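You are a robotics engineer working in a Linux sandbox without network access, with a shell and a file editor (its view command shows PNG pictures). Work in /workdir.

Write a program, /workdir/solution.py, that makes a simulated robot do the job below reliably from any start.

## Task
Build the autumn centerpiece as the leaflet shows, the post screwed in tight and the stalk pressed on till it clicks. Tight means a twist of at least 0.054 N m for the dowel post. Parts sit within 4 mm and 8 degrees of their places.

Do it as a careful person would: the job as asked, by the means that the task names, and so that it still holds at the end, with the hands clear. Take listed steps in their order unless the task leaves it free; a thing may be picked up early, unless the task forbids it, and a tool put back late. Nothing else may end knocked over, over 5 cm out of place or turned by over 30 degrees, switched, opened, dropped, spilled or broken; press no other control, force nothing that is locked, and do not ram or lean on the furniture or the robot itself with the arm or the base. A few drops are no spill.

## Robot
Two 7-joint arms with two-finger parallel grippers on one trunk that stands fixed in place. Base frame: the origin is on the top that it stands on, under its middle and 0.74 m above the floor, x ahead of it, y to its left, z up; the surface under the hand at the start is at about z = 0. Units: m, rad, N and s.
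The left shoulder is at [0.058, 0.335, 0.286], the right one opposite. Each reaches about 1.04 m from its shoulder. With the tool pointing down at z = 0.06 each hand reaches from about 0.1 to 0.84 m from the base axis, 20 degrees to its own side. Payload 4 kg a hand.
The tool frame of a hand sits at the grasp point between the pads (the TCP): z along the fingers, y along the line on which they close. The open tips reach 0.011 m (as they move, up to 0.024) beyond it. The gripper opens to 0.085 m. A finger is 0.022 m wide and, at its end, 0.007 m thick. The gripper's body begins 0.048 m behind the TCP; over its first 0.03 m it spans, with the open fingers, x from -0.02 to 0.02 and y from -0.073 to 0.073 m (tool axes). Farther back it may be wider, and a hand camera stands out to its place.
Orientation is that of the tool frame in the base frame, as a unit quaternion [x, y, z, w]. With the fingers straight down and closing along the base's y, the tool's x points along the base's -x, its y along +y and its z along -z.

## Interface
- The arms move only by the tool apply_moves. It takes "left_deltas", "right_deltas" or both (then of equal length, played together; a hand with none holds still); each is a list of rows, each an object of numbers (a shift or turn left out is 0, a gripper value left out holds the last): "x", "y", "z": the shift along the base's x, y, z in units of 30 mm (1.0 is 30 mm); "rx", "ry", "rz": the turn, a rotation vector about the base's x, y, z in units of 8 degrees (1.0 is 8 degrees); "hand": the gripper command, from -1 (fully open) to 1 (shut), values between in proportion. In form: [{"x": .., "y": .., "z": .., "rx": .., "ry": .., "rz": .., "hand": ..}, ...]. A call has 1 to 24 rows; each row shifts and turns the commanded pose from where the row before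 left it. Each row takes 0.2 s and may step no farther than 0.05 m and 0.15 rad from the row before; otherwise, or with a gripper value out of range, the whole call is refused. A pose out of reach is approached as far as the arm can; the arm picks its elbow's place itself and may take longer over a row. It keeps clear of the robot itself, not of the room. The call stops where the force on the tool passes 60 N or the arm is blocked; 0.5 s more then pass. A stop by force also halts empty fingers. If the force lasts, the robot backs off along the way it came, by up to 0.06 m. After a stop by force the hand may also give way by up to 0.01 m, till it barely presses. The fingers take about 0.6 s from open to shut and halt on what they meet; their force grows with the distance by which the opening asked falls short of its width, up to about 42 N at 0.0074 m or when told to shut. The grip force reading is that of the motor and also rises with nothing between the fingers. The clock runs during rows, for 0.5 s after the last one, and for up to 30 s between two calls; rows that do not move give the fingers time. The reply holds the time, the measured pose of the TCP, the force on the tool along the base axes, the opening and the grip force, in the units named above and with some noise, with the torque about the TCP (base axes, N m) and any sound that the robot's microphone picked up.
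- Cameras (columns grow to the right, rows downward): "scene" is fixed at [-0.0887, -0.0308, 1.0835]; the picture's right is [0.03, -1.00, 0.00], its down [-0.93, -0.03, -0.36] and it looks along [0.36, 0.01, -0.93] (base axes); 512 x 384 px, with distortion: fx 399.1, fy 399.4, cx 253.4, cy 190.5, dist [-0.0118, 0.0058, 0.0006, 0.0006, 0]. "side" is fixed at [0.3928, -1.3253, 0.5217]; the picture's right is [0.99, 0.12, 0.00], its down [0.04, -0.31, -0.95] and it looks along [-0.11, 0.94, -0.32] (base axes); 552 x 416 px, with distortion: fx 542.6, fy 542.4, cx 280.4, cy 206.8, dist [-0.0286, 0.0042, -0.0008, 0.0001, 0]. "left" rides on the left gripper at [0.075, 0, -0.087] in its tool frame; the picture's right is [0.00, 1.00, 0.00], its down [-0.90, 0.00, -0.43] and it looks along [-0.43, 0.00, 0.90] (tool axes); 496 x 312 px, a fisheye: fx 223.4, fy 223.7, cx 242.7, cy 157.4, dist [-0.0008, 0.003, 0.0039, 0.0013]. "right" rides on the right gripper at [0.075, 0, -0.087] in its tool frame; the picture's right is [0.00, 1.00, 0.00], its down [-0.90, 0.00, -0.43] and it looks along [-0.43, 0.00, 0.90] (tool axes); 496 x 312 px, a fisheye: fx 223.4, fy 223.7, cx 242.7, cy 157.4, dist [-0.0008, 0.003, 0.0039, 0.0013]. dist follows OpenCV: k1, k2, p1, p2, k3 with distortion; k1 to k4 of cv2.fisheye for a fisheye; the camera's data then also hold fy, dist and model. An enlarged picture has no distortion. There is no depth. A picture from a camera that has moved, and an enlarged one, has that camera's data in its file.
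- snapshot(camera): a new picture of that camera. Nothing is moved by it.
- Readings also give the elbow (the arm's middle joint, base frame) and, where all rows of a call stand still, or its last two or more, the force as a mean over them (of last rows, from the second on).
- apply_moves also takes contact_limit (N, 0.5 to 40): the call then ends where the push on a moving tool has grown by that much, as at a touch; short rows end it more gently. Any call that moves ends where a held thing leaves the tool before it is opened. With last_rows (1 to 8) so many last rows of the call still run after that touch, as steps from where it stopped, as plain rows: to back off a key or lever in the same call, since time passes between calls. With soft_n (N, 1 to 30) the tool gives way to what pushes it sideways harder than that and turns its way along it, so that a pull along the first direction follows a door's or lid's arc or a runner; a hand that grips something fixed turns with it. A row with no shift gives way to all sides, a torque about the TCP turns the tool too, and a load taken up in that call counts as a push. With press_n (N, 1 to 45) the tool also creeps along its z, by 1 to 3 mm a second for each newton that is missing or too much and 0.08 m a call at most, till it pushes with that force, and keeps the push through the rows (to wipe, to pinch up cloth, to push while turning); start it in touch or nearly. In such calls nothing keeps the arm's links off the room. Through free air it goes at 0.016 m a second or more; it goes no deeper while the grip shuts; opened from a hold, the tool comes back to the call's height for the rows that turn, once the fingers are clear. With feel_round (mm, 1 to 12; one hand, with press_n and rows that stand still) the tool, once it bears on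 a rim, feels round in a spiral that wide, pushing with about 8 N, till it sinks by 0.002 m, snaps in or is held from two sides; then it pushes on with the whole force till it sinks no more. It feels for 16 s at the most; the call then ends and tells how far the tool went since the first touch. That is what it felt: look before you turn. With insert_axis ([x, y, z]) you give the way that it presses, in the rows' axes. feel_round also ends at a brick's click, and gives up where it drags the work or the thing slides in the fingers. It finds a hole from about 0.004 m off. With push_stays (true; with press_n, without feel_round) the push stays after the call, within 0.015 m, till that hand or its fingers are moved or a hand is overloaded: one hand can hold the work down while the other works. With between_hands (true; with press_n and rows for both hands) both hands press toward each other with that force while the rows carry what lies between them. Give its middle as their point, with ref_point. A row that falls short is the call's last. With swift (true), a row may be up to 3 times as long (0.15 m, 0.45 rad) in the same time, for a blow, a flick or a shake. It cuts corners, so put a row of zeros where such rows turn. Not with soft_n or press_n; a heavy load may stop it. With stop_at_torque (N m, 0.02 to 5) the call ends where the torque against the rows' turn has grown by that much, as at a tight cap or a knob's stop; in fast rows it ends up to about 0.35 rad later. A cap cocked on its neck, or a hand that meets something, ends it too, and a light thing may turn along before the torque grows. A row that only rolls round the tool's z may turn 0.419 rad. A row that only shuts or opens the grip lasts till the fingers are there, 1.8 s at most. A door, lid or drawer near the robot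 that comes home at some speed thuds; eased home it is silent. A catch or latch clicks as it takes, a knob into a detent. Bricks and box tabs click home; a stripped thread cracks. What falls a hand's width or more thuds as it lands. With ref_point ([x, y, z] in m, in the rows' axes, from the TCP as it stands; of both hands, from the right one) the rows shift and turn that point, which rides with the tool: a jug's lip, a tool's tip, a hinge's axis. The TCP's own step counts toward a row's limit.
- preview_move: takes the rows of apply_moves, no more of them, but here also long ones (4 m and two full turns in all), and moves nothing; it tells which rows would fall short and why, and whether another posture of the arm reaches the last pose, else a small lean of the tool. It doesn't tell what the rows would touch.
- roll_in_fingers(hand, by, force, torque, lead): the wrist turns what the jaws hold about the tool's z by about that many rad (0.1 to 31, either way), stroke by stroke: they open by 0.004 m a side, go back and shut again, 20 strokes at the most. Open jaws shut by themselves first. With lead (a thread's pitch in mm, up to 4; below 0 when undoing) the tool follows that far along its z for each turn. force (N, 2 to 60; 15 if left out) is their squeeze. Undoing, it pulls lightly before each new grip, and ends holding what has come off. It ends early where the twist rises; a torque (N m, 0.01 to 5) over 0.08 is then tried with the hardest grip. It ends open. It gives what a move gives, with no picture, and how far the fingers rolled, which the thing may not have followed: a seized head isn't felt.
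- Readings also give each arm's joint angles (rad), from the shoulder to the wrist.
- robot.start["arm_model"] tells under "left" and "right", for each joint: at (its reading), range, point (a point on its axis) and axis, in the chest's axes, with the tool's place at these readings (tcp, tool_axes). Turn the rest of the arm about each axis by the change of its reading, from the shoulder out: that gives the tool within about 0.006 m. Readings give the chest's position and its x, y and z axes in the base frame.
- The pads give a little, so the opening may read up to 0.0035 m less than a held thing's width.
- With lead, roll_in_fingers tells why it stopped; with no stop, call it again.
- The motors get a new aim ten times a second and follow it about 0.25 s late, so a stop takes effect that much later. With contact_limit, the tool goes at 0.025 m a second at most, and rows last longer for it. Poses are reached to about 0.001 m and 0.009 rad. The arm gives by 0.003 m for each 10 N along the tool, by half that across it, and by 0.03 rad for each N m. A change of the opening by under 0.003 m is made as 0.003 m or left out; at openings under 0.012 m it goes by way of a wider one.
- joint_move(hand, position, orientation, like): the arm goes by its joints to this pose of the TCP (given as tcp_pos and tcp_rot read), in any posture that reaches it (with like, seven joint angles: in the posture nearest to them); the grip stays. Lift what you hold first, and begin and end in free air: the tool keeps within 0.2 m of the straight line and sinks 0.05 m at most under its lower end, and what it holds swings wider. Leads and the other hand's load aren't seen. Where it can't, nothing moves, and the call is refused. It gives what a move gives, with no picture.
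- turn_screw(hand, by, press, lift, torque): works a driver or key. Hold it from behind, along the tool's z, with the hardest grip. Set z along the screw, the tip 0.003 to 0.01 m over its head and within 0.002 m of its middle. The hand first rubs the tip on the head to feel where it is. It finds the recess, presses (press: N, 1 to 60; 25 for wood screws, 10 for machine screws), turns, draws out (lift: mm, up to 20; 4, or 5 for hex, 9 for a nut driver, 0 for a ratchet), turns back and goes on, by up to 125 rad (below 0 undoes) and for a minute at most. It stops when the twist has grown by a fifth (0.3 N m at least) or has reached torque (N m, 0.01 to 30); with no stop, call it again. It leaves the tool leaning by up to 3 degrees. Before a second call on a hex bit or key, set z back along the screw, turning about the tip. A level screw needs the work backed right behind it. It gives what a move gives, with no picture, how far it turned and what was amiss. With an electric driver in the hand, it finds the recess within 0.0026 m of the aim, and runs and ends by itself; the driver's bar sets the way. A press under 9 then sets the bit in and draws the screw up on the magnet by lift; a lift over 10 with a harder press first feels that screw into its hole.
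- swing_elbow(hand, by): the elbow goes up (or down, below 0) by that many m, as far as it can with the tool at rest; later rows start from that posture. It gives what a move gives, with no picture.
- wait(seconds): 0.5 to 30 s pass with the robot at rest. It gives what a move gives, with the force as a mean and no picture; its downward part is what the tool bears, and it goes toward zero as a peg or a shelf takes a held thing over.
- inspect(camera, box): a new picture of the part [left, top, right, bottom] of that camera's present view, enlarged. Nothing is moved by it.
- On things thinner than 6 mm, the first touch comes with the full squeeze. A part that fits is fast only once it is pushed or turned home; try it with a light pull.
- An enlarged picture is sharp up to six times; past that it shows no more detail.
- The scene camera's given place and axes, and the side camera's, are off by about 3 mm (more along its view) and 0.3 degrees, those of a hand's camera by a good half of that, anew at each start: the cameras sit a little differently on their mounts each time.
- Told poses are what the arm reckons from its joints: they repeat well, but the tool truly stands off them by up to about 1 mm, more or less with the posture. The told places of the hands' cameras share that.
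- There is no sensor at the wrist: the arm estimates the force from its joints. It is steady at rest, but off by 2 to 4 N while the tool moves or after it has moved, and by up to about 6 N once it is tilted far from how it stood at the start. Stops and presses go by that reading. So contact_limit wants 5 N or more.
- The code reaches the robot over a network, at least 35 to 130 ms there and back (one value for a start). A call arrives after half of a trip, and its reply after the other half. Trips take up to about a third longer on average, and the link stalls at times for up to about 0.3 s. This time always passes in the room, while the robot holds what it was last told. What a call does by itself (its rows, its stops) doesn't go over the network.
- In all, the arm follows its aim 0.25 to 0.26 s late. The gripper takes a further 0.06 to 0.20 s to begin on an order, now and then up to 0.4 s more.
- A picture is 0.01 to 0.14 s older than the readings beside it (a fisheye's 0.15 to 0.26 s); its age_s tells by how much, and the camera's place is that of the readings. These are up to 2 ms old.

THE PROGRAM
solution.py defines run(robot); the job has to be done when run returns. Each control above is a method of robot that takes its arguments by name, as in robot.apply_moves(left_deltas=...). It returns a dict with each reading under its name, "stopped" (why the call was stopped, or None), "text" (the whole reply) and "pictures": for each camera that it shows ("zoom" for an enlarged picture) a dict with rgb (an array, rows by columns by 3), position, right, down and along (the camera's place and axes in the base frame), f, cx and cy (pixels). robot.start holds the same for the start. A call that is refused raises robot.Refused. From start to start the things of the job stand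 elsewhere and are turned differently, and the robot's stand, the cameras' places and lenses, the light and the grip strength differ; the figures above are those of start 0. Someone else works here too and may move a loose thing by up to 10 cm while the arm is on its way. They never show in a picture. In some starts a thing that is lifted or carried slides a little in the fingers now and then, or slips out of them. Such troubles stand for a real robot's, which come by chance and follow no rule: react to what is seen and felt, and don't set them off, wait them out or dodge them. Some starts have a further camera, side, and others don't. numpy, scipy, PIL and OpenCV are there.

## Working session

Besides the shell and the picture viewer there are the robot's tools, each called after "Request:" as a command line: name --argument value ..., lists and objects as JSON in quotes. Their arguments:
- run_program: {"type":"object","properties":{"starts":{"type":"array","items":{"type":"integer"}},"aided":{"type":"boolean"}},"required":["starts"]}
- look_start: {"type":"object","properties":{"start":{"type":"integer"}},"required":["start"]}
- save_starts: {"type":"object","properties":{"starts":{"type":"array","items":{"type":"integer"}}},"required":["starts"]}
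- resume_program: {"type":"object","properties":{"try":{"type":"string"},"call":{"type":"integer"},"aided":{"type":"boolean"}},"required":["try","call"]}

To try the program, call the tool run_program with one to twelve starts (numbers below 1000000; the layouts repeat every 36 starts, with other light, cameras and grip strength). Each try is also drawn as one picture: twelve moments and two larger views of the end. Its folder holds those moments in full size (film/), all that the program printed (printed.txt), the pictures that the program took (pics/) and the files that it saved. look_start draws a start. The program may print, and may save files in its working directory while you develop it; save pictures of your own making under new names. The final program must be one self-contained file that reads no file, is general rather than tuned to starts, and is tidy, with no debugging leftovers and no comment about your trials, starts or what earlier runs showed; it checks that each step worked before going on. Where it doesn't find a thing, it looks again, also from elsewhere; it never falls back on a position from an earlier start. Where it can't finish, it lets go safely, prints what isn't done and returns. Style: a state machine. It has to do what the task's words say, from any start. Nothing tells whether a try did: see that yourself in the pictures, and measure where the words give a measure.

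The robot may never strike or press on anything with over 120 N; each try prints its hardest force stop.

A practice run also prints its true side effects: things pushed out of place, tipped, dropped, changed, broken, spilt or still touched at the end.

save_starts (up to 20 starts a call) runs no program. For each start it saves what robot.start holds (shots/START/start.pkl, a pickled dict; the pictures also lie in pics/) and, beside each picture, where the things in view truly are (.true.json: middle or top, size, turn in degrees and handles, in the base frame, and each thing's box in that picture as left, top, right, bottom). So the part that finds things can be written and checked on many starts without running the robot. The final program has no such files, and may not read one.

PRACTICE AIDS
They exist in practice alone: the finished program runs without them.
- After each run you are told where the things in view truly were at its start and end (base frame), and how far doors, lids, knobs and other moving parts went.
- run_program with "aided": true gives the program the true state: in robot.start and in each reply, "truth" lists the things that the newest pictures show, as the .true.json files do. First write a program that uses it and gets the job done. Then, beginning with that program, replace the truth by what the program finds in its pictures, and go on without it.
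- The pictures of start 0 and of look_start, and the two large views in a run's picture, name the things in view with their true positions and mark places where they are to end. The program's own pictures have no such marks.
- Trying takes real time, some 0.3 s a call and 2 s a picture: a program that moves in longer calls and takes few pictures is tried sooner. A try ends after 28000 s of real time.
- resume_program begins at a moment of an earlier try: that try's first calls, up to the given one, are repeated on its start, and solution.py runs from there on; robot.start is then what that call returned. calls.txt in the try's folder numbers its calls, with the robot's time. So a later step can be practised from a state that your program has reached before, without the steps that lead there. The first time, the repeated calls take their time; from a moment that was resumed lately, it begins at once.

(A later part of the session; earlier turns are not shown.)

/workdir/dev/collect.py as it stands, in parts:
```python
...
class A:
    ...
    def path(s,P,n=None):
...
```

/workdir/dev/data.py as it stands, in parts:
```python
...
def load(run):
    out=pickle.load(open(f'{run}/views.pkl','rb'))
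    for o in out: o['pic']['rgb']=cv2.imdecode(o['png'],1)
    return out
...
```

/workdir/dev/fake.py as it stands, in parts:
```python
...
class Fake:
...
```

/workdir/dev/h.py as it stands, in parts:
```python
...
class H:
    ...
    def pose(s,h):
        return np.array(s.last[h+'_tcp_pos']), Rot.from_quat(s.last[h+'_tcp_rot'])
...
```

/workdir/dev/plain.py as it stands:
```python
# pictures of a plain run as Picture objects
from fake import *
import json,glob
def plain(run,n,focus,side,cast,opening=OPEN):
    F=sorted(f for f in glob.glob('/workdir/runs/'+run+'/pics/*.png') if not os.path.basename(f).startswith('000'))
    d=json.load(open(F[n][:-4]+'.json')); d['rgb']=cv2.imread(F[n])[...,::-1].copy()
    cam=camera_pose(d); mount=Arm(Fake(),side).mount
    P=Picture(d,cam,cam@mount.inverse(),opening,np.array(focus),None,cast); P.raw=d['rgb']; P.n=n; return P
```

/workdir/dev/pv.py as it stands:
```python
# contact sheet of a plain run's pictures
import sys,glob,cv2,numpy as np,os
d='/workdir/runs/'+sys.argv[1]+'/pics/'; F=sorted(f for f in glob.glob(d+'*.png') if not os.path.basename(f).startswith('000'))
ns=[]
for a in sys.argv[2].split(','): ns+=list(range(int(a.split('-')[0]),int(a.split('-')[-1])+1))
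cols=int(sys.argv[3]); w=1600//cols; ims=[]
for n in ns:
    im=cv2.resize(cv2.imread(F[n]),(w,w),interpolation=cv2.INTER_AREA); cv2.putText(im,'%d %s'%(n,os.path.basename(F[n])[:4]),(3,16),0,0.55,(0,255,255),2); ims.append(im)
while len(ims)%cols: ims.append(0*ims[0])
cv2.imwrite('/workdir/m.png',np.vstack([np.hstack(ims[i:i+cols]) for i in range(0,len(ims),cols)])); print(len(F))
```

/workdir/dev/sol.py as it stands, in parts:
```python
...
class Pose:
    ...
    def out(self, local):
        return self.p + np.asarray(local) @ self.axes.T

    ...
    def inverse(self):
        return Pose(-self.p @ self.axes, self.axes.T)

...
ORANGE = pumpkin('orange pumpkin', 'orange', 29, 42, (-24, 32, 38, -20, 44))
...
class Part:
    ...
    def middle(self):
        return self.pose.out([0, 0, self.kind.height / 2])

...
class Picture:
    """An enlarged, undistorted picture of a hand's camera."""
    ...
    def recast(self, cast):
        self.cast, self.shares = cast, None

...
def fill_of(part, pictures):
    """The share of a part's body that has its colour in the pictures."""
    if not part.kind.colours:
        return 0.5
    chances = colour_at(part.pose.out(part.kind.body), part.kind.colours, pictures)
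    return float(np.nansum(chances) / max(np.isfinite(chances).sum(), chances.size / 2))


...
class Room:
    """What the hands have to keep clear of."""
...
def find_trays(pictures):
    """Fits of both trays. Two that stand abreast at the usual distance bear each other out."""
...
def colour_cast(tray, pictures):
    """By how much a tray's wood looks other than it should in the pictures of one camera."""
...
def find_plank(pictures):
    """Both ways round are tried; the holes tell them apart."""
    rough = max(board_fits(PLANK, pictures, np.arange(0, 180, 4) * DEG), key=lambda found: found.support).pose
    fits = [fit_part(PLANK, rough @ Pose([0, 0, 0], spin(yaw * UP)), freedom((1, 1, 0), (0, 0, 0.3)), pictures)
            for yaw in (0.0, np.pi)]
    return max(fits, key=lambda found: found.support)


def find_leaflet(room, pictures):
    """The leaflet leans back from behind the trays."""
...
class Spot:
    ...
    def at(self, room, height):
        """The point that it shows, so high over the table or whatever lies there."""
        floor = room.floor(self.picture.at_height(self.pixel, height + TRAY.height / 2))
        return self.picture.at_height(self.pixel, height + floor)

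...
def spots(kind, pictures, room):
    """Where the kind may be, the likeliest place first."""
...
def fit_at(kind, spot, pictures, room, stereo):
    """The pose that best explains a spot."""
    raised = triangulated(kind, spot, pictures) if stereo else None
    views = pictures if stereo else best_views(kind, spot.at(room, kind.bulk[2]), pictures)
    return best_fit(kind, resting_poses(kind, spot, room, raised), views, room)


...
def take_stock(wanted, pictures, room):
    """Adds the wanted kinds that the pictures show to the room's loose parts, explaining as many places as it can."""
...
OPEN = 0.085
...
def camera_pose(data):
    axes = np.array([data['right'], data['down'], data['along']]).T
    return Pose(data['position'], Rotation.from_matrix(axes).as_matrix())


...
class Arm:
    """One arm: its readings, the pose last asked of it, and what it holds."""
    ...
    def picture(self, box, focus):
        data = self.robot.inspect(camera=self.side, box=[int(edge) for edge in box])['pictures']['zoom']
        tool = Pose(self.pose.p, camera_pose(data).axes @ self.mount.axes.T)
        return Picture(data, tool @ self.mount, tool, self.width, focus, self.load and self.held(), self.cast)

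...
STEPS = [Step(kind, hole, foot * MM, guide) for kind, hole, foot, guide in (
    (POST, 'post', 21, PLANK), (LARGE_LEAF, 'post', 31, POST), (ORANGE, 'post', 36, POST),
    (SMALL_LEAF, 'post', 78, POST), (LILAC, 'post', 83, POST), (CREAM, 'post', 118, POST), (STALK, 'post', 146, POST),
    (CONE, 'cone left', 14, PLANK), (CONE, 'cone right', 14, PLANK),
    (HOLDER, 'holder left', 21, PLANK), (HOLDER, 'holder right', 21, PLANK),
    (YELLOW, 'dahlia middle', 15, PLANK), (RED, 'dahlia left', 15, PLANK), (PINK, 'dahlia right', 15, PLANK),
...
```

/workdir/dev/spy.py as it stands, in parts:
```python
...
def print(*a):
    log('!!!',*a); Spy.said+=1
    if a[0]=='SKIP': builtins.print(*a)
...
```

View /workdir/m0.png

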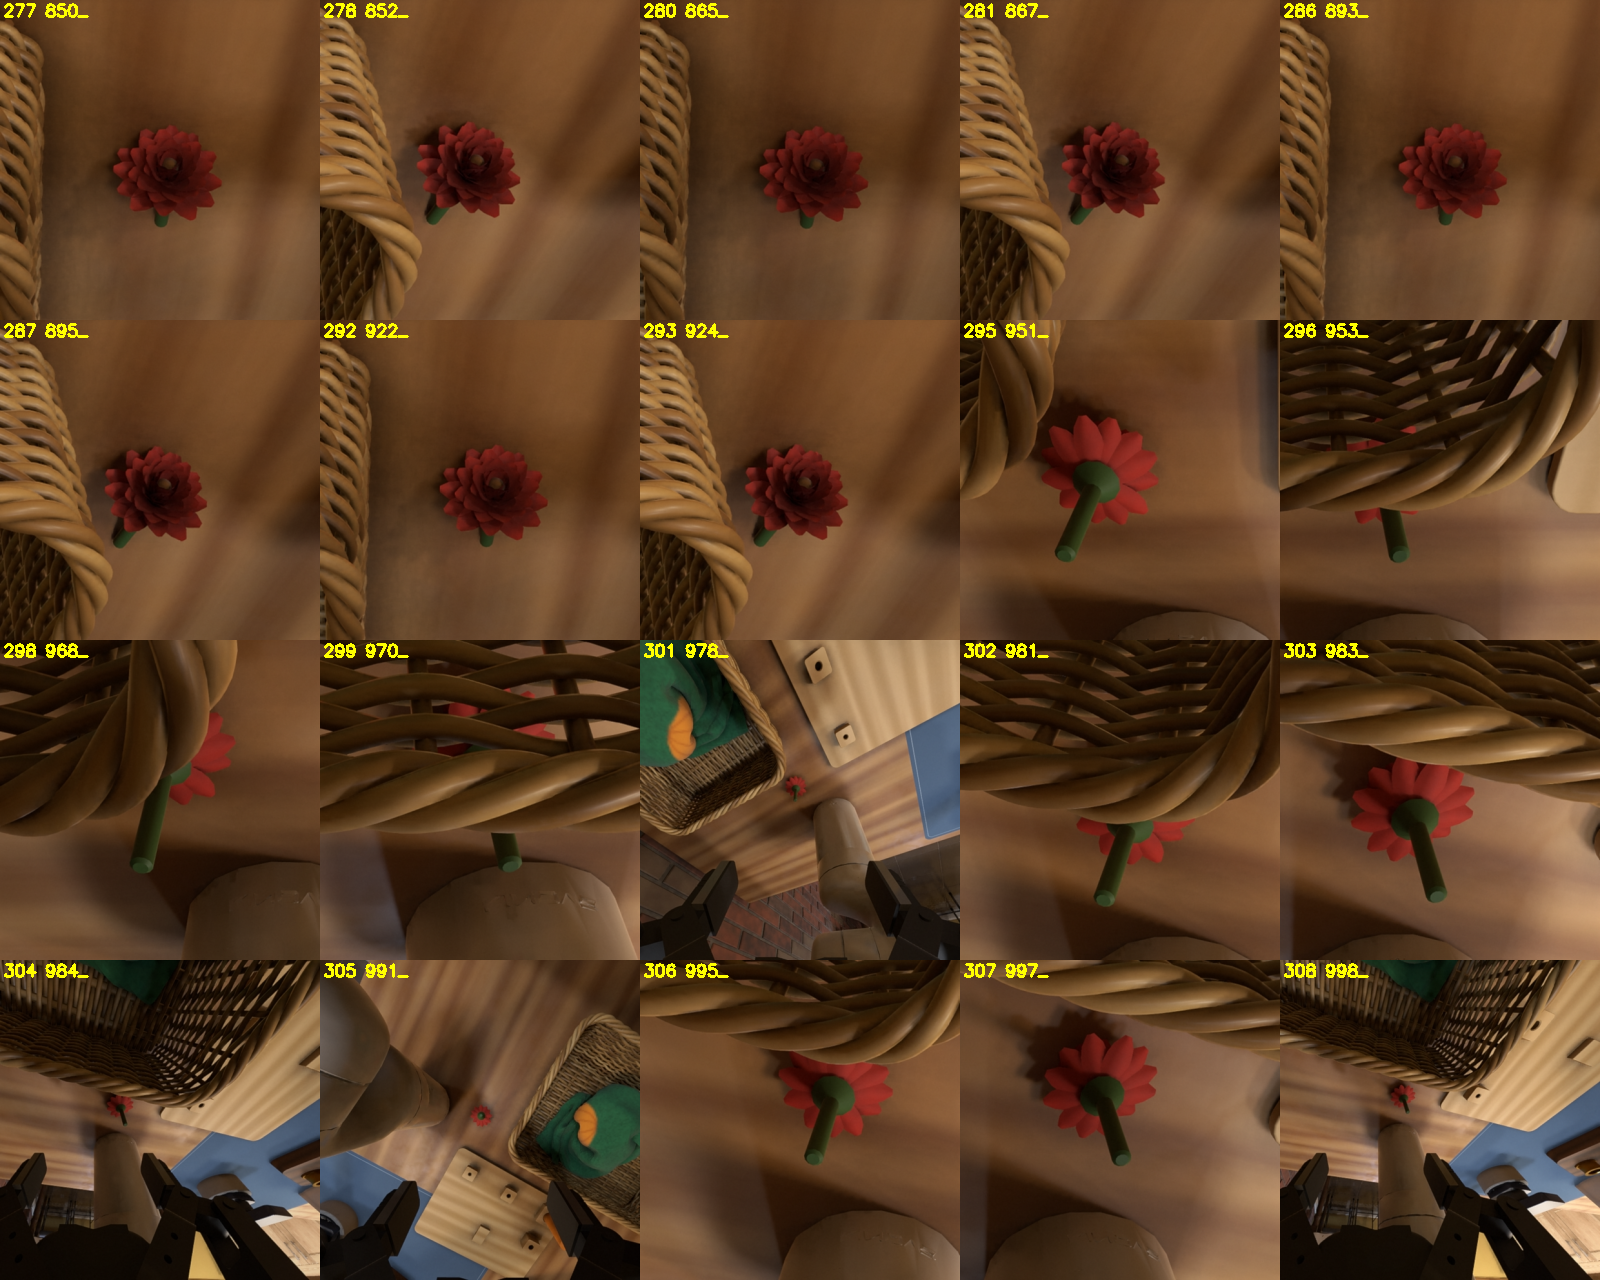

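View /workdir/m.png

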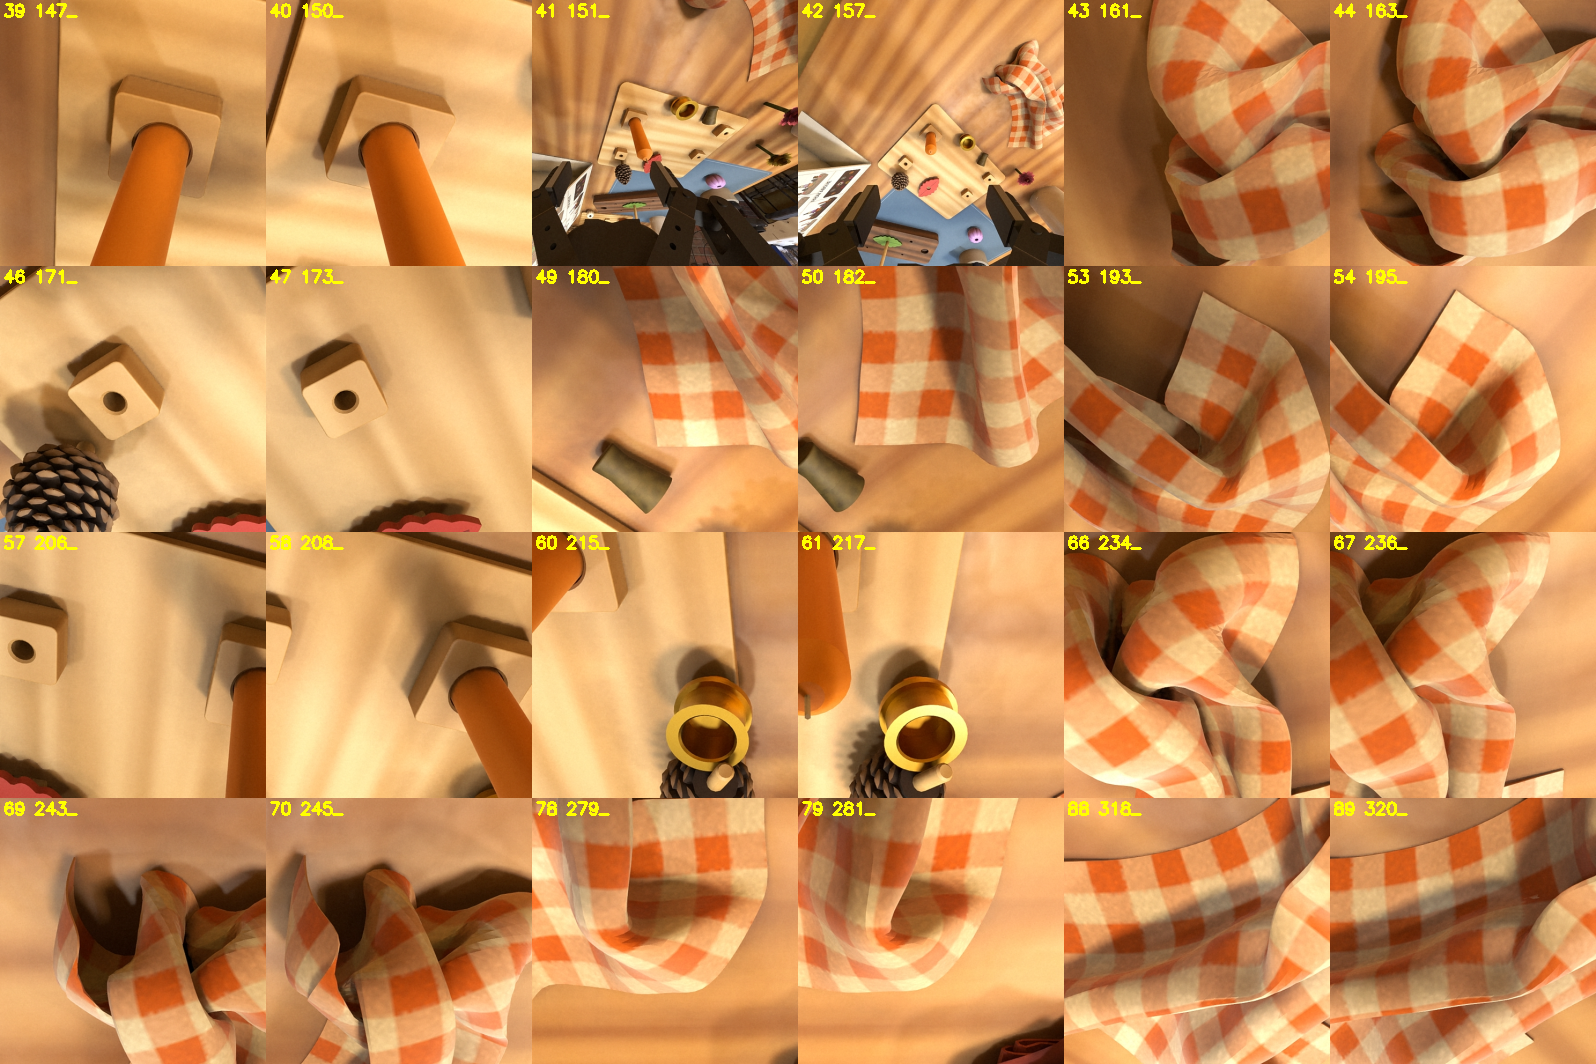

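```bash
cd /workdir; python3 dev/pv.py 043_start223 2-13,107-114 5; cat src/d2_find.py
```

```text
250


# ---------------------------------------------------------------- finding things

SEEN = 0.85             # the least score of a fit that counts as a sighting
SOCKET_CREDIT = 0.15    # for a long part that stands in its block
TRAY_WOOD = (0.47, -0.01, 5.2)      # its warmth, tint and lightness
TRAY_SPAN = (0, 0.61, 0)            # from the right one to the left one
GRID = 0.004
TABLE_X, TABLE_Y = np.arange(0.0, 0.6, GRID), np.arange(-0.7, 0.62, GRID)


def pad_edges(hand, opening):
    """The edges of the two finger pads that the hand's camera sees."""
    y, z = opening / MM / 2, fingertip(opening) / MM
    lines = [((11, 1.6, -33), (11, 1.6, -5)), ((11, 6.8, -33), (11, 6.8, -5)), ((-11, 0.15, -35), (-11, 0.15, -5)),
             ((11, 2.5, -1.7), (11, 6, -1.7)), ((11, 2.5, -36.1), (11, 6, -36.1)), ((-7, 0, 0), (7, 0, 0))]
    pieces = []
    for line in lines:
        for side in (1, -1):
            start, end = hand.out((np.array(line) + [0, y, z]) * [1, side, 1] * MM)
            pieces.append(make_edges(np.linspace(start, end, 12), unit(end - start), hand.axes[:, 0], 0.0001, False))
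    return joined(pieces)


def bearings(image):
    """Two maps that tell which way an image's edges run, as a vector at twice their angle; faint ones count less."""
    dx, dy = np.gradient(image, axis=(0, 1))
    return np.array([dx * dx - dy * dy, 2 * dx * dy]).sum(3) / ((dx * dx + dy * dy).sum(2) + 0.04 ** 2)


def board_colour(kind, points, pictures, gain):
    """Maps of the table, and what they show at a distance from a board's side: its colour inside and not outside."""
    maps = [np.nan_to_num(np.minimum(gain * colour_at(points, kind.colours, pictures), 1) - 0.4)]
    return maps, lambda side: [np.where(side < -0.025, 0.3, np.where(side < 0, 1.0, -1.0 * (side < 0.025)))]


def board_outline(points, pictures):
    """The same for its outline alone, as the room's light may tinge its colour."""
    seen = np.array([ndimage.binary_erosion(picture.shows(points)) for picture in pictures])
    maps = [bearings(sample(cv2.GaussianBlur(picture.tones, (0, 0), 2), picture.project(points))) * shown
            for picture, shown in zip(pictures, seen)]
    return sum(maps) / np.maximum(seen.sum(0), 1), lambda side: bearings(np.tanh(side / GRID)[..., None] / 8)


def peaks_of(match, apart, least):
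    """The cells of a map that stand out from those around them, the highest first."""
    cells = np.argwhere((match > least) & (match == ndimage.maximum_filter(match, apart)))
    return sorted(map(tuple, cells), key=lambda cell: -match[cell])


def board_fits(kind, pictures, yaws, where=True):
    """Fits of a plank or tray, from the places where the table's maps match it well."""
    points = np.dstack(np.broadcast_arrays(TABLE_X[:, None], TABLE_Y, kind.height))
    offsets, guesses = GRID * np.dstack(np.mgrid[-52:53, -52:53]), set()
    cues = [board_colour(kind, points, pictures, gain) for gain in (1, 5, 30)] + [board_outline(points, pictures)]
    for maps, expected in cues:
        sides = (beside(offsets, prism((0, 0), 0, 0, kind.outline.max(0), yaw)) for yaw in yaws)
        match = np.array([sum(cv2.filter2D(np.float32(one), -1, template, borderType=cv2.BORDER_CONSTANT)
                              for one, template in zip(maps, expected(side))) for side in sides])
        for row, column in peaks_of(np.where(where, match.max(0), -np.inf), 21, -np.inf)[:3]:
            guesses.add((TABLE_X[row], TABLE_Y[column], yaws[match[:, row, column].argmax()]))
    motions = freedom((5, 5, 0), (0, 0, 1.2 if kind is TRAY else 2))
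    return [fit_part(kind, Pose([x, y, 0], spin(yaw * UP)), motions, pictures) for x, y, yaw in sorted(guesses)]


def find_trays(pictures):
    """Fits of both trays. Two that stand abreast at the usual distance bear each other out."""
    def worth(pair):
        left, right = pair
        return left.support + right.support + 0.4 * (np.linalg.norm(left.pose.p - right.pose.p - TRAY_SPAN) < 0.03)
    pairs = product(*(board_fits(TRAY, pictures, [0.0], sign * TABLE_Y > 0) for sign in (1, -1)))
    return dict(zip(('left', 'right'), max(pairs, key=worth)))


def colour_cast(tray, pictures):
    """By how much a tray's wood looks other than it should in the pictures of one camera."""
    spread = np.random.default_rng(0).uniform([-0.13, -0.1, TRAY.height], [0.13, 0.1, TRAY.height], (400, 3))
    points, looks = tray.out(spread), []
    for picture in pictures:
        shown = sample(picture.looks() + picture.cast, picture.project(points)[None] / 2)[0]
        looks += list(shown[picture.shows(points)])
    return np.r_[np.median(looks, 0)[:3] - TRAY_WOOD, 0] * [0.6, 1, 0.7, 0] if looks else 0.0


def find_plank(pictures):
    """Both ways round are tried; the holes tell them apart."""
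    rough = max(board_fits(PLANK, pictures, np.arange(0, 180, 4) * DEG), key=lambda found: found.support).pose
    fits = [fit_part(PLANK, rough @ Pose([0, 0, 0], spin(yaw * UP)), freedom((1, 1, 0), (0, 0, 0.3)), pictures)
            for yaw in (0.0, np.pi)]
    return max(fits, key=lambda found: found.support)


def find_leaflet(room, pictures):
    """The leaflet leans back from behind the trays."""
    x = np.mean([tray.p[0] for tray in room.trays.values()]) + 0.16
    zs, ys = np.meshgrid(np.arange(0.01, 0.16, GRID), TABLE_Y, indexing='ij')
    chance = np.nan_to_num(colour_at(np.dstack([x + zs / LEAFLET_SLOPE, ys, zs]), LEAFLET.colours, pictures) - 0.25)
    y = TABLE_Y[ndimage.uniform_filter1d(chance.sum(0), int(2 * LEAFLET.radius / GRID), mode='constant').argmax()]
    rough = Pose([x, y, 0])
    found = fit_part(LEAFLET, rough @ SHEET, freedom((10, 8, 0), (0, 0, 2)), pictures, rough.p)
    return found.pose @ SHEET.inverse() if found.support > 0.6 else rough


@dataclass
class Spot:
    """A patch of a kind's colour and size in a picture."""
    strength: float
    picture: Picture
    pixel: np.ndarray

    def at(self, room, height):
        """The point that it shows, so high over the table or whatever lies there."""
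        floor = room.floor(self.picture.at_height(self.pixel, height + TRAY.height / 2))
        return self.picture.at_height(self.pixel, height + floor)

    def shows(self, part):
        eye = self.picture.camera.p
        return part.covers(eye, self.picture.at_height(self.pixel[None], 0.0))[0]


def patches(kind, picture):
    """A small map that peaks on patches of the kind's colour and size, its scale to the picture, and that size."""
    zoom = 400 / picture.scale(picture.focus)
    chance = cv2.resize(picture.colour(kind.colours), None, fx=zoom, fy=zoom, interpolation=cv2.INTER_AREA)
    blur = 400 * np.sqrt(kind.body.var(0).sum() / 3) * 1.4
    return cv2.GaussianBlur(chance, (0, 0), blur) - cv2.GaussianBlur(chance, (0, 0), 2 * blur), zoom, blur


def spots(kind, pictures, room):
    """Where the kind may be, the likeliest place first."""
    found = []
    for picture in pictures if kind.colours else ():
        patch, zoom, blur = patches(kind, picture)
        for row, column in peaks_of(patch, 7, 0.08):
            pixel = (np.array([column, row]) + 0.5) / zoom - 0.5
            inset = min(*pixel, *(picture.size - pixel)) * zoom / (2.5 * blur)
            found.append(Spot(patch[row, column] * min(inset, 1), picture, pixel))
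    kept, (right, left) = [], room.span(0.45, 0.4)
    for spot in sorted(found, key=lambda spot: -spot.strength):
        point = spot.at(room, kind.bulk[2])
        on_table = -0.06 < point[0] < 0.66 and right < point[1] < left
        printed = kind.bulk[2] < 0.025 and spot.shows(Part(LEAFLET, room.leaflet @ SHEET))
        if on_table and not printed and spot.picture.shows(point) and not room.hidden(spot.picture.camera.p, point):
            if all(np.linalg.norm(point - other.at(room, kind.bulk[2])) > 0.025 for other in kept):
                kept.append(spot)
    return kept


def resting_freedom(kind, pose, shift=3.5):
    """The motions that a fit may make from a guess of how a part rests."""
    turn = (2, 2, 12) if kind.flat else (3, 3, 0) if abs(pose.axis[2]) > 0.99 else (16, 10, 0)
    return np.c_[freedom((shift, shift, shift)), freedom(turn=turn, axes=pose.axes)]


def resting_poses(kind, spot, room, raised):
    """The ways in which the kind may rest at a spot; at a known height it may also lean on something."""
    for lean in kind.rests if raised is None or kind.flat else kind.rests + (40 * DEG, 145 * DEG):
        for yaw in range(0, 180, 30) if kind.flat else [0] if np.sin(lean) < 0.1 else range(0, 360, 45):
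            axes = spin(yaw * DEG * UP) @ spin([0, lean, 0])
            rested = spot.at(room, kind.depth_under(lean))
            bulk = rested if raised is None or 0 < rested[2] - raised[2] < 0.015 else raised
            yield Pose(bulk - axes @ kind.bulk, axes)


def lookalikes(kind, pose):
    """Poses that show nearly the same flanks: end for end, and farther along the part's length."""
    return [moved(pose, pose.out(kind.bulk), np.r_[share * kind.height * pose.axis, turn * pose.axes[:, 0]])
            for turn in (0, np.pi) for share in np.linspace(-0.18, 0.18, 7)]


def triangulated(kind, spot, pictures):
    """The point on the line of sight to a spot where the other pictures show a like spot."""
    line = spot.picture.at_height(spot.pixel, np.arange(0.0, 0.17, 0.001)[:, None])
    shown = 0
    for picture in pictures:
        patch, zoom, _ = patches(kind, picture)
        shown += sample(patch, (picture.project(line)[None] + 0.5) * zoom - 0.5)[0] * picture.shows(line)
    return line[shown.argmax()]


def best_views(kind, point, pictures):
    """The pictures that show most of the kind's colour round a point."""
    fills = np.array([fill_of(Part(kind, Pose(point - kind.bulk)), [picture]) for picture in pictures])
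    return [pictures[i] for i in np.argsort(-fills)[:3] if fills[i] >= 0.6 * fills.max()]


def likelihood(found):
    """Parts mostly stand quite upright, and seldom on their heads."""
    return found.score + 0.1 * found.pose.axis[2] + 0.04 * (abs(found.pose.axis[2]) > np.cos(1.5 * DEG))


def fit_resting(kind, pose, motions, pictures, room, effort=1.0):
    """A fit that counts for less where nothing would bear the part, or where it would reach under the table."""
    found = fit_part(kind, pose, motions, pictures, blockers=room.blockers(kind, pose.out(kind.bulk)), effort=effort)
    found.support -= np.interp(room.gap_under(Part(kind, found.pose)), (0.003, 0.008), (0, 0.15))
    found.support -= np.interp(-found.pose.out(kind.skin)[:, 2].min(), (0.008, 0.02), (0, 0.4))
    found.support += 0.05 * min(room.sought.count(kind), 3)
    if kind is POST:
        found.fill = 0.45 * np.sqrt(fill_of(Part(replace(POST, colours=('pale', 'cream')), found.pose), pictures))
    return found


def best_fit(kind, guesses, pictures, room, shift=3.5):
    """Tries the guesses roughly, and the best of them well."""
    rough = [fit_resting(kind, pose, resting_freedom(kind, pose, shift), pictures, room, 0.4) for pose in guesses]
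    poses = [found.pose for found in sorted(rough, key=likelihood)[-3:]]
    fits = [fit_resting(kind, pose, 0.6 * resting_freedom(kind, pose), pictures, room) for pose in poses]
    for pose in [pose for pose in poses if abs(pose.axis[2]) > 0.97][-1:]:
        axes = leaning(pose.axis * np.sign(pose.axis[2])).T @ pose.axes
        level = Pose(pose.out(kind.bulk) - axes @ kind.bulk, axes)
        fits.append(fit_resting(kind, level, freedom((2, 2, 2), (0.5, 0.5, 4 * kind.flat)), pictures, room))
    return max(fits, key=likelihood)


def fit_at(kind, spot, pictures, room, stereo):
    """The pose that best explains a spot."""
    raised = triangulated(kind, spot, pictures) if stereo else None
    views = pictures if stereo else best_views(kind, spot.at(room, kind.bulk[2]), pictures)
    return best_fit(kind, resting_poses(kind, spot, room, raised), views, room)


def fit_in_socket(kind, socket, pictures, room):
    views = [picture for picture in pictures if picture.shows(socket.out(kind.bulk))]
    motions = freedom((2.5, 2.5, 1), (1.2, 1.2, 0))
    found = fit_part(kind, socket, motions, views, socket.p, room.blockers(kind, socket.p))
    found.support += SOCKET_CREDIT
    return found


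def light_bars(picture, room, count):
    """Where a picture shows a light bar of the post's size on the table: the pixels of its ends, likeliest first."""
    grid = 0.002
    xs, ys = np.meshgrid(*(np.arange(-0.3, 0.3, grid) + middle for middle in picture.focus[:2]), indexing='ij')
    points = np.dstack([xs, ys, np.full_like(xs, 0.018)])
    light = cv2.GaussianBlur(picture.tones[..., 2], (0, 0), 0.4 * grid * picture.scale(picture.focus))
    light, shown = sample(light, picture.project(points)), picture.shows(points)
    yaws, span, matches = np.arange(0, 180, 3) * DEG, grid * np.arange(-48, 49), []
    for yaw in yaws:
        along = abs(np.add.outer(span * np.cos(yaw), span * np.sin(yaw)))
        across = np.add.outer(-span * np.sin(yaw), span * np.cos(yaw))
        aside = 0.0055 / grid * np.array([-np.sin(yaw), np.cos(yaw)])
        flanks = [ndimage.shift(light, step * aside, order=1, mode='nearest') for step in (1, -1, 1.4, -1.4)]
        ridge = np.clip(light - np.maximum(np.minimum(*flanks[::2]), np.minimum(*flanks[1::2])), -0.1, 0.25) * shown
        template = np.maximum(1 - abs(across) / grid, 0) * np.where(along < 0.06, 1, -1.0 * (0.075 < along))
        matches.append(cv2.filter2D(ridge, -1, template.astype(np.float32), borderType=cv2.BORDER_CONSTANT))
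    match, bars = np.max(matches, 0), []
    for row, column in peaks_of(match, 21, 4):
        middle, along = points[row, column], heading(yaws[np.argmax([one[row, column] for one in matches])])
        if len(bars) < count and not room.hidden(picture.camera.p, middle):
            bars.append(picture.project(middle + np.outer([-0.064, 0.064], along)))
    return bars


def lying_poses(ends, picture, room):
    """The lowest pose, either way round, in which the post shows with its ends at these pixels."""
    heights = np.arange(POST.radius, 0.08, 0.002)[:, None]
    first, second = (picture.at_height(end, heights) for end in ends)
    lines = np.linspace(first[:, None], second[None], 25)
    clear = (lines[..., 2] - room.floor(lines) > POST.radius - 0.0021).all(0)
    line = lines.reshape(25, -1, 3)[:, np.where(clear, lines[12, ..., 2], np.inf).argmin()]
    return [Pose(line[12] - way * POST.bulk[2], leaning(way)) for way in unit([line[0] - line[-1], line[-1] - line[0]])]


def sightings(kind, pictures, room, count, stereo=False):
    """Fits for the likeliest places of a kind in the pictures, best first."""
    fits = [fit_in_socket(kind, socket, pictures, room) for socket in room.sockets(kind)
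            if any(picture.shows(socket.out(kind.bulk)) for picture in pictures)]
    if kind is POST and all(found.score < SEEN for found in fits):
        fits += [best_fit(POST, [guess], pictures if stereo else [picture], room, 5) for picture in pictures
                 for ends in light_bars(picture, room, count) for guess in lying_poses(ends, picture, room)]
    places = [spot for spot in spots(kind, pictures, room) if not any(spot.shows(part) for part in room.built)]
    fits += [fit_at(kind, spot, pictures, room, stereo) for spot in places[:count]]
    return sorted((found for found in fits if found.score > SEEN), key=lambda found: -found.score)


def shows_vein(leaf_part, picture):
    """Whether a leaf lies face up: then a dark line runs along its middle."""
    along, across = leaf_part.kind.radius * np.r_[-0.7:-0.2:20j, 0.2:0.7:20j], np.linspace(-3, 3, 25) * MM
    points = np.dstack(np.broadcast_arrays(along, across[:, None], leaf_part.kind.height))
    light = sample(picture.tones[..., 2], picture.project(leaf_part.pose.out(points)))
    return np.median((light[:-10] + light[10:]) / 2 - light[5:-5], axis=1).max() > 0.05


def pinch(kind, view):
    """The point round which a part turns in the fingers."""
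    return view.tool.out([0, 0, fingertip(view.opening) - kind.grip_depth])


def fit_held(kind, guess, view, room, level, upright, turn, effort=1.5):
    """A fit of a part in the fingers, which may have slid by so many millimetres and turned by so many degrees."""
    motions = np.c_[freedom((level, 0.5, upright), axes=spin(yaw_of(view.tool.axes) * UP)),
                    freedom(turn=(turn, turn, turn * kind.flat), axes=guess.axes)]
    blockers = [part for part in room.loose + room.built if part.kind is not kind and part.kind is not POST
                and part.middle[2] + part.kind.size > guess.out(kind.bulk)[2]
                and np.linalg.norm(part.middle - view.camera.p) < part.kind.size + 0.12]
    return fit_part(kind, guess, motions, [view], pinch(kind, view), blockers, effort)


def find_held(kind, guess, view, room, anew):
    """The farther a held part seems to have moved, the better it has to show. A new load may lie any way round."""
    fits = [(fit_held(kind, guess.raised(rise), view, room, *sizes), handicap) for rise, *sizes, handicap in (
        (0, 0.8, 0.8, 1.5, 0), (-0.003, 0.8, 1.5, 1.5, 0.06), (0, 3, 3, 6, 0.1), (0, 8, 8, 15, 0.18))]
    for angle in (-12, -8, -4, 4, 8, 12) if kind in DAHLIAS else ():
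        swung = moved(guess, pinch(kind, view), np.r_[0, 0, 0, angle * DEG * view.tool.axes[:, 1]])
        fits.append((fit_held(kind, swung, view, room, 0.6, 0.6, 1.5), 0.05))
    if anew:
        turns = [view.tool.axes @ [aside, about, 0] * DEG for about in range(-150, 210, 30) for aside in (-20, 20)]
        guesses = [moved(guess, guess.out(kind.bulk), np.r_[0, 0, 0, turn]) for turn in turns]
        rough = [fit_held(kind, pose, view, room, 4, 4, 12, 0.4) for pose in guesses]
        fits.append((fit_held(kind, max(rough, key=lambda found: found.score).pose, view, room, 2, 2, 5), 0.18))
    return max(fits, key=lambda pair: pair[0].score - pair[1])[0]


def overlap(part, other, within=0.022):
    return np.linalg.norm(part.pose.out(part.kind.bulk) - other.pose.out(other.kind.bulk)) < within


def news(kind, pictures, room, count):
    """The sightings of a kind at places where nothing is known to lie that explains the pictures as well."""
    alike = [other for other in room.loose + room.mirages if other.kind is kind]
    for found in sightings(kind, pictures, room, count):
        part = Part(kind, found.pose)
        if not any(overlap(part, other) for other in room.built + alike):
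            rivals = [other for other in room.loose if overlap(part, other)]
            if all(best_fit(rival.kind, [rival.pose], pictures, room).score < found.score - 0.1 for rival in rivals):
                yield found.score, part


def take_stock(wanted, pictures, room):
    """Adds the wanted kinds that the pictures show to the room's loose parts, explaining as many places as it can."""
    fits = [pair for kind in dict.fromkeys(wanted) for pair in news(kind, pictures, room, wanted.count(kind) + 2)]
    places = []
    for score, part in sorted(fits, key=lambda pair: -pair[0]):
        place = next((place for place in places if any(overlap(part, other) for _, other in place.values())), None)
        if place is None:
            places.append({part.kind: (score, part)})
        else:
            place.setdefault(part.kind, (score, part))
    worth = np.reshape([[place[kind][0] - 0.7 if kind in place else 0 for place in places] for kind in wanted],
                       (len(wanted), len(places)))
    for row, column in zip(*linear_sum_assignment(worth, maximize=True)):
        if worth[row, column] > 0:
            part = places[column][wanted[row]][1]
            room.mirages += [other for other in room.loose if overlap(part, other)]
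            room.loose = [other for other in room.loose if not overlap(part, other)] + [part]
```

View /workdir/m.png

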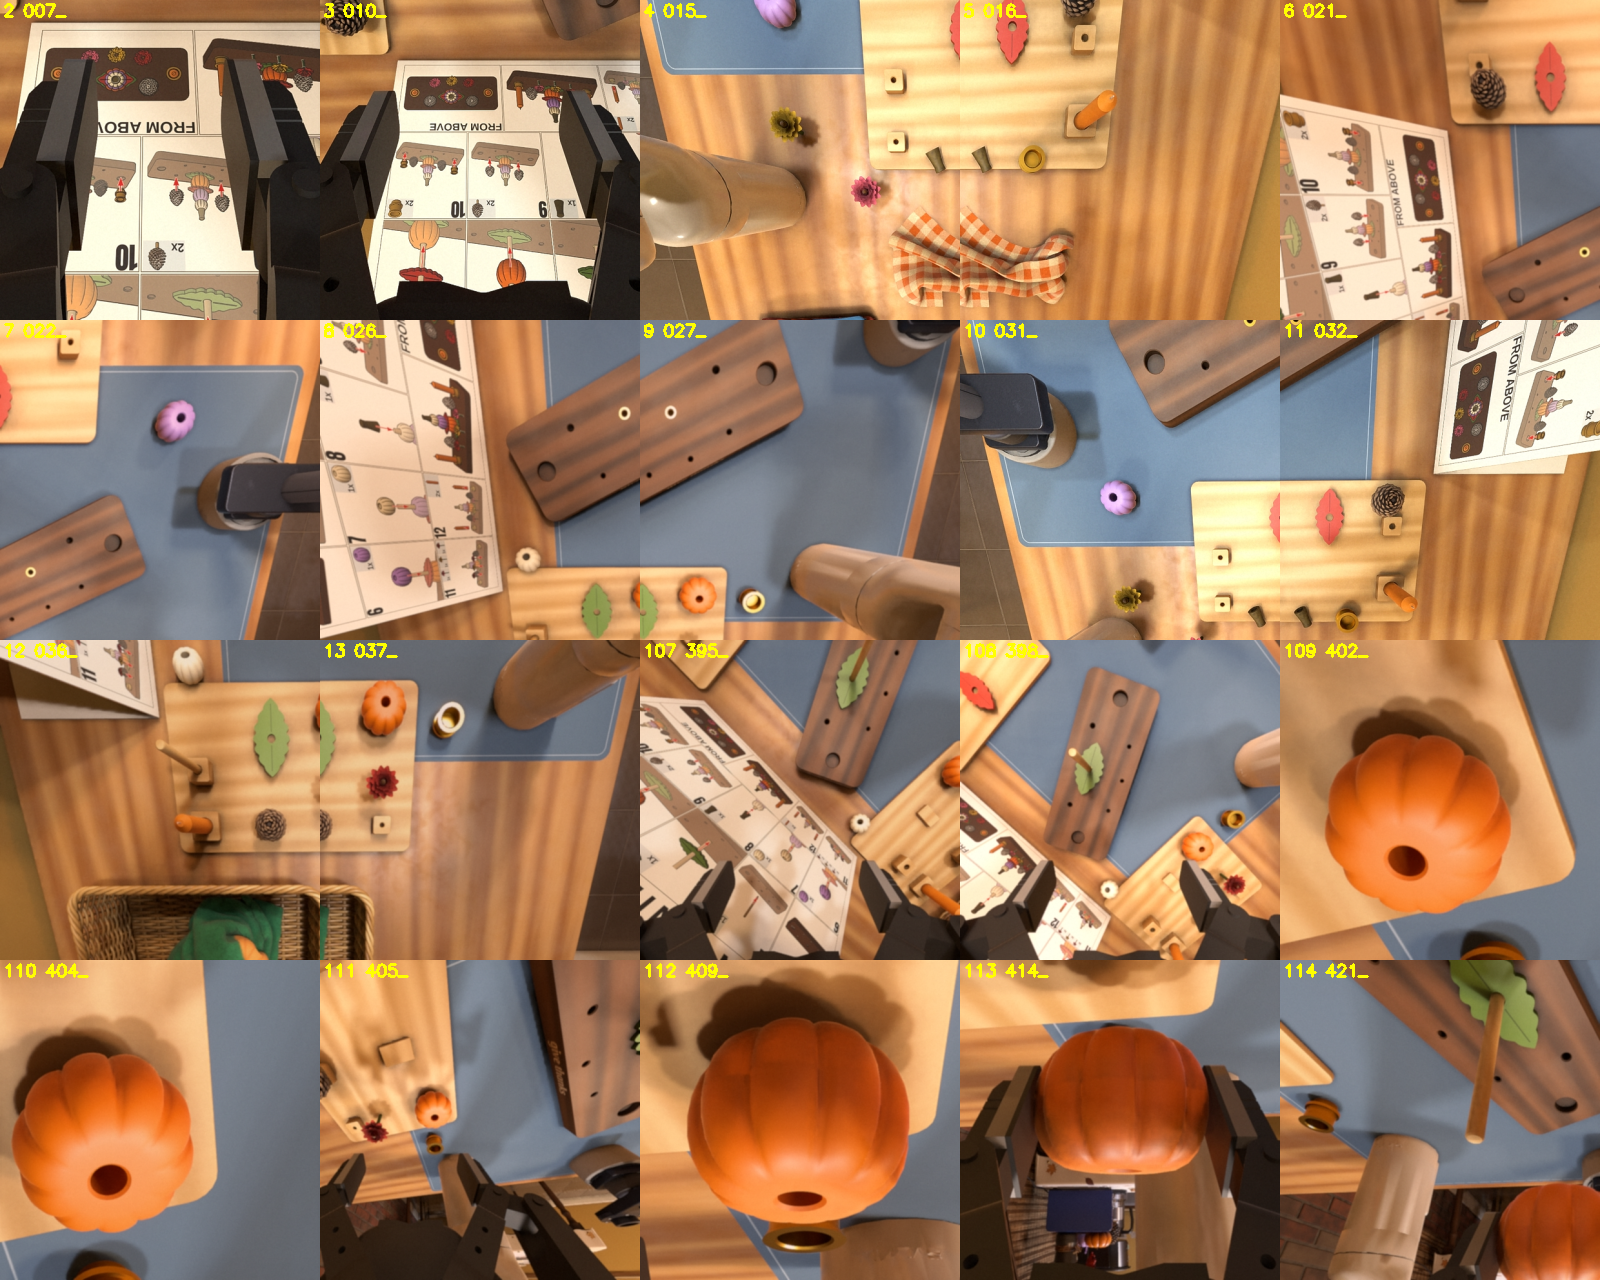

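```bash
cd /workdir/dev; cat fake.py | head -60; cat > t60.py <<'EOF'
from plain import *
run=sys.argv[1]; N=int(sys.argv[2]) if len(sys.argv)>2 else 14
F=sorted((f for f in glob.glob('/workdir/runs/'+run+'/pics/*.png') if not os.path.basename(f).startswith('000')),key=lambda f:int(os.path.basename(f).split('_')[0]))
def wide(n,side):
    d=json.load(open(F[n][:-4]+'.json')); d['rgb']=cv2.imread(F[n])[...,::-1].copy()
    cam=camera_pose(d); mount=Arm(Fake(),side).mount
    sight=cam.axes@[0,-0.3,1]; focus=cam.p+sight*(0.03-cam.p[2])/sight[2]
    P=Picture(d,cam,cam@mount.inverse(),OPEN,focus,None,0.0); P.n=n; return P
shots={'left':[],'right':[]}
for n in range(4,N):
    d=json.load(open(F[n][:-4]+'.json')); side='left' if d['right'][0]*1<0 else 'right'
    shots[side].append(wide(n,side))
print({s:[p.n for p in v] for s,v in shots.items()})
pictures=shots['left']+shots['right']; trays=find_trays(pictures); casts={}
for s in shots:
    casts[s]=colour_cast(trays[s].pose,shots[s])
    for p in shots[s]: p.recast(casts[s])
print(casts)
room=Room(); trays,plank=find_trays(pictures),find_plank(pictures)
room.trays,room.plank={s:f.pose for s,f in trays.items()},plank.pose; room.leaflet=find_leaflet(room,pictures)
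for sp in spots(ORANGE,pictures,room)[:8]:
    f=fit_at(ORANGE,sp,pictures,room,False); print('spot %.2f'%sp.strength,sp.picture.n,sp.at(room,0.021).round(3),'fit %.2f %.2f'%(f.support,f.fill),f.pose.out(ORANGE.bulk).round(3))
take_stock([s.kind for s in STEPS],pictures,room)
for p in room.loose: print(p.kind.name,p.middle.round(3),'fill %.2f'%fill_of(p,pictures))
pickle.dump((room.trays,room.plank,room.leaflet,casts),open('/tmp/r223.pkl','wb'))
EOF
python3 t60.py 043_start223; cat ../src/c0_colours.py | cut -c1-160
```

```text
# offline planning on recorded rooms
import sys; sys.path.insert(0,'/workdir/dev')
from rv import *
import sol, time
START=pickle.load(open('/workdir/shots/0/start.pkl','rb'))
class Fake:
    start=START
    class Refused(Exception): pass
    def preview_move(s,**k): return dict(text='ok')
def builder(room,step):
    B=Builder(Fake()); B.room=room; B.todo=STEPS[[s.name for s in STEPS].index(step):]
    def park(arm): arm.aim=arm.pose=room.parking(arm)
    B.park=park
    for a in(B.left,B.right): park(a); a.joints=a.posture(a.pose.p,a.pose.axes).joints(); a.width=OPEN
    return B
def recorded(run,n):
    R=Rec(run); room=R.room(n); B=builder(room,R.pics[n]['step'])
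    B.part=min((p for p in room.loose if p.kind is B.step.kind),key=lambda p:np.linalg.norm(p.middle-R.pics[n]['focus']))
    return B
def describe(B):
    g=B.part.pose.inverse()@B.pick.pose
    return '%s %s tilt %.0f price %.1f w %.0f cost %.1f+%.1f open %.0f'%(B.arm.side,'stopover' if B.stopover else 'direct',np.degrees(np.arctan2(-g.axes[2,0],-g.axes[2,2])),B.pick.grip.price,B.pick.grip.width*1000,B.pick.cost,B.place.cost,B.pick.opening*1000)
{'left': [6, 7, 8, 9, 12, 13], 'right': [4, 5, 10, 11]}
{'left': array([0.02, 0.03, 0.05, 0.  ]), 'right': array([-0.02, -0.04,  0.18,  0.  ])}
spot 0.31 5 [ 0.46 -0.22  0.03] fit 0.47 0.50 [ 0.45 -0.23  0.03]
spot 0.31 12 [0.46 0.5  0.03] fit 0.51 0.53 [0.45 0.5  0.04]
spot 0.29 13 [0.27 0.38 0.03] fit 0.81 0.55 [0.26 0.37 0.04]
spot 0.11 5 [ 0.41 -0.46  0.02] fit 0.69 0.27 [ 0.4  -0.47  0.02]
post [0.45 0.43 0.08] fill 0.50
large leaf [0.35 0.39 0.02] fill 1.00
orange pumpkin [0.26 0.37 0.04] fill 0.44
small leaf [ 0.35 -0.12  0.01] fill 0.99
lilac pumpkin [ 0.1  -0.1   0.01] fill 0.97
cream pumpkin [0.45 0.31 0.01] fill 0.87
stalk [ 0.31 -0.28  0.02] fill 0.72
cone [ 0.43 -0.11  0.03] fill 0.84
cone [0.35 0.5  0.04] fill 0.79
holder [ 0.38 -0.28  0.02] fill 0.80
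holder [0.17 0.37 0.02] fill 0.46
yellow dahlia [ 0.11 -0.24  0.03] fill 0.86
red dahlia [0.26 0.45 0.04] fill 0.92
pink dahlia [ 0.21 -0.33  0.03] fill 0.87
candle [0.45 0.5  0.07] fill 0.94
candle [ 0.45 -0.23  0.07] fill 0.96


# ---------------------------------------------------------------- colours

# Swatches: the colour, its log weight, and the middle and spread of warmth, tint, lightness and roughness.
SWATCHES = [
    ('other',   5.3, ( 0.50,  0.03, 5.32, -4.22), (0.13, 0.039, 0.14, 0.31)),
    ('other',   6.4, (-0.08, -0.01, 4.12, -3.58), (0.14, 0.072, 0.33, 0.57)),
    ('other',   9.0, ( 0.64,  0.03, 5.21, -3.31), (0.06, 0.027, 0.17, 0.61)),
    ('other',   8.2, (-0.19, -0.04, 4.71, -3.43), (0.05, 0.014, 0.20, 0.55)),
    ('other',   9.6, (-0.19, -0.03, 4.63, -4.06), (0.07, 0.018, 0.17, 0.22)),
    ('other',   8.3, ( 0.65,  0.06, 4.88, -3.75), (0.09, 0.027, 0.24, 0.45)),
    ('other',  11.6, ( 0.66,  0.04, 5.14, -4.30), (0.07, 0.021, 0.18, 0.27)),
    ('other',   4.0, ( 0.64,  0.08, 4.77, -3.12), (0.20, 0.072, 0.43, 0.60)),
    ('other',  11.0, (-0.20, -0.04, 4.85, -4.27), (0.05, 0.014, 0.15, 0.16)),
    ('paper',   5.4, ( 0.18,  0.02, 4.90, -3.29), (0.07, 0.028, 0.31, 0.70)),
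    ('paper',   8.7, ( 0.16,  0.01, 5.40, -4.30), (0.04, 0.011, 0.15, 0.18)),
    ('pale',    8.9, ( 0.43, -0.04, 5.37, -4.24), (0.06, 0.026, 0.13, 0.24)),
    ('pale',    4.1, ( 0.64, -0.04, 4.92, -2.68), (0.16, 0.044, 0.52, 0.60)),
    ('pale',    8.9, ( 0.57, -0.01, 5.02, -3.85), (0.07, 0.024, 0.23, 0.75)),
    ('walnut',  6.1, ( 0.35,  0.12, 4.74, -4.03), (0.09, 0.018, 0.22, 0.29)),
    ('walnut',  5.4, ( 0.42,  0.12, 4.33, -3.28), (0.19, 0.027, 0.37, 0.73)),
    ('green',   3.1, ( 0.59, -0.46, 3.64, -2.25), (0.15, 0.175, 0.39, 0.55)),
    ('green',   6.3, ( 0.34, -0.41, 4.78, -3.28), (0.10, 0.120, 0.19, 0.76)),
    ('coral',   4.8, ( 0.80,  0.54, 4.82, -3.20), (0.18, 0.091, 0.39, 0.75)),
    ('orange',  7.1, ( 1.56, -0.08, 4.90, -3.36), (0.15, 0.065, 0.19, 0.74)),
    ('orange',  7.3, ( 0.89,  0.07, 5.35, -3.37), (0.13, 0.049, 0.14, 0.77)),
    ('orange',  2.2, ( 0.97,  0.39, 4.58, -2.75), (0.29, 0.171, 0.35, 0.67)),
    ('lilac',   6.7, (-0.06,  0.41, 4.90, -2.90), (0.08, 0.061, 0.30, 0.68)),
    ('lilac',   4.8, ( 0.18,  0.38, 4.13, -2.67), (0.13, 0.111, 0.25, 0.59)),
    ('cream',   5.7, ( 0.42, -0.03, 4.82, -2.84), (0.14, 0.032, 0.33, 0.55)),
    ('cream',   6.2, ( 0.26, -0.02, 5.41, -2.87), (0.05, 0.015, 0.21, 0.70)),
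    ('olive',   6.3, ( 0.54, -0.10, 3.87, -2.51), (0.12, 0.040, 0.28, 0.67)),
    ('olive',   0.7, ( 0.60, -0.01, 3.44, -1.92), (0.13, 0.113, 0.60, 0.51)),
    ('olive',   9.2, ( 0.41, -0.07, 4.51, -3.04), (0.10, 0.026, 0.18, 0.56)),
    ('scales',  6.4, ( 0.41,  0.08, 4.07, -1.68), (0.08, 0.022, 0.32, 0.46)),
    ('scales',  2.9, ( 0.47,  0.11, 3.68, -1.02), (0.16, 0.076, 0.35, 0.49)),
    ('brass',   1.8, ( 1.83, -0.53, 4.65, -2.87), (0.11, 0.081, 0.07, 0.36)),
    ('brass',   4.1, ( 1.37, -0.25, 4.59, -2.52), (0.14, 0.064, 0.24, 0.64)),
    ('brass',   1.2, ( 0.62, -0.17, 5.26, -2.57), (0.25, 0.126, 0.49, 0.62)),
    ('brass',   0.0, ( 1.21,  0.29, 3.64, -1.96), (0.28, 0.144, 0.39, 0.65)),
    ('red',     4.8, ( 0.69,  0.73, 4.07, -2.30), (0.07, 0.062, 0.28, 0.52)),
    ('red',     4.5, ( 0.82,  0.78, 4.50, -2.60), (0.15, 0.060, 0.35, 0.60)),
    ('red',     1.6, ( 0.60,  0.44, 4.20, -1.75), (0.22, 0.225, 0.43, 0.47)),
    ('yellow',  1.1, ( 0.80, -0.04, 3.81, -1.65), (0.17, 0.163, 0.71, 0.43)),
    ('yellow',  3.9, ( 1.17, -0.35, 4.35, -2.01), (0.12, 0.071, 0.27, 0.62)),
    ('pink',    4.2, ( 0.40,  0.84, 4.24, -1.96), (0.12, 0.236, 0.36, 0.59)),
]


def colour_shares(looks):
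    """For each colour, a map of the chance that a pixel has it."""
    names, weights, middles, spreads = (np.array(column) for column in zip(*SWATCHES))
    terms = np.hstack([middles, np.full_like(middles, -0.5)]) / np.tile(spreads, 2) ** 2
    fits = terms.astype(np.float32) @ np.dstack([looks, looks ** 2]).reshape(-1, 8).T
    fits += (weights - 0.5 * ((middles / spreads) ** 2).sum(1))[:, None].astype(np.float32)
    fits = np.exp(np.maximum(fits - fits.max(0), -30))
    fits /= fits.sum(0)
    return {name: fits[names == name].sum(0).reshape(looks.shape[:2]) for name in set(names)}
```

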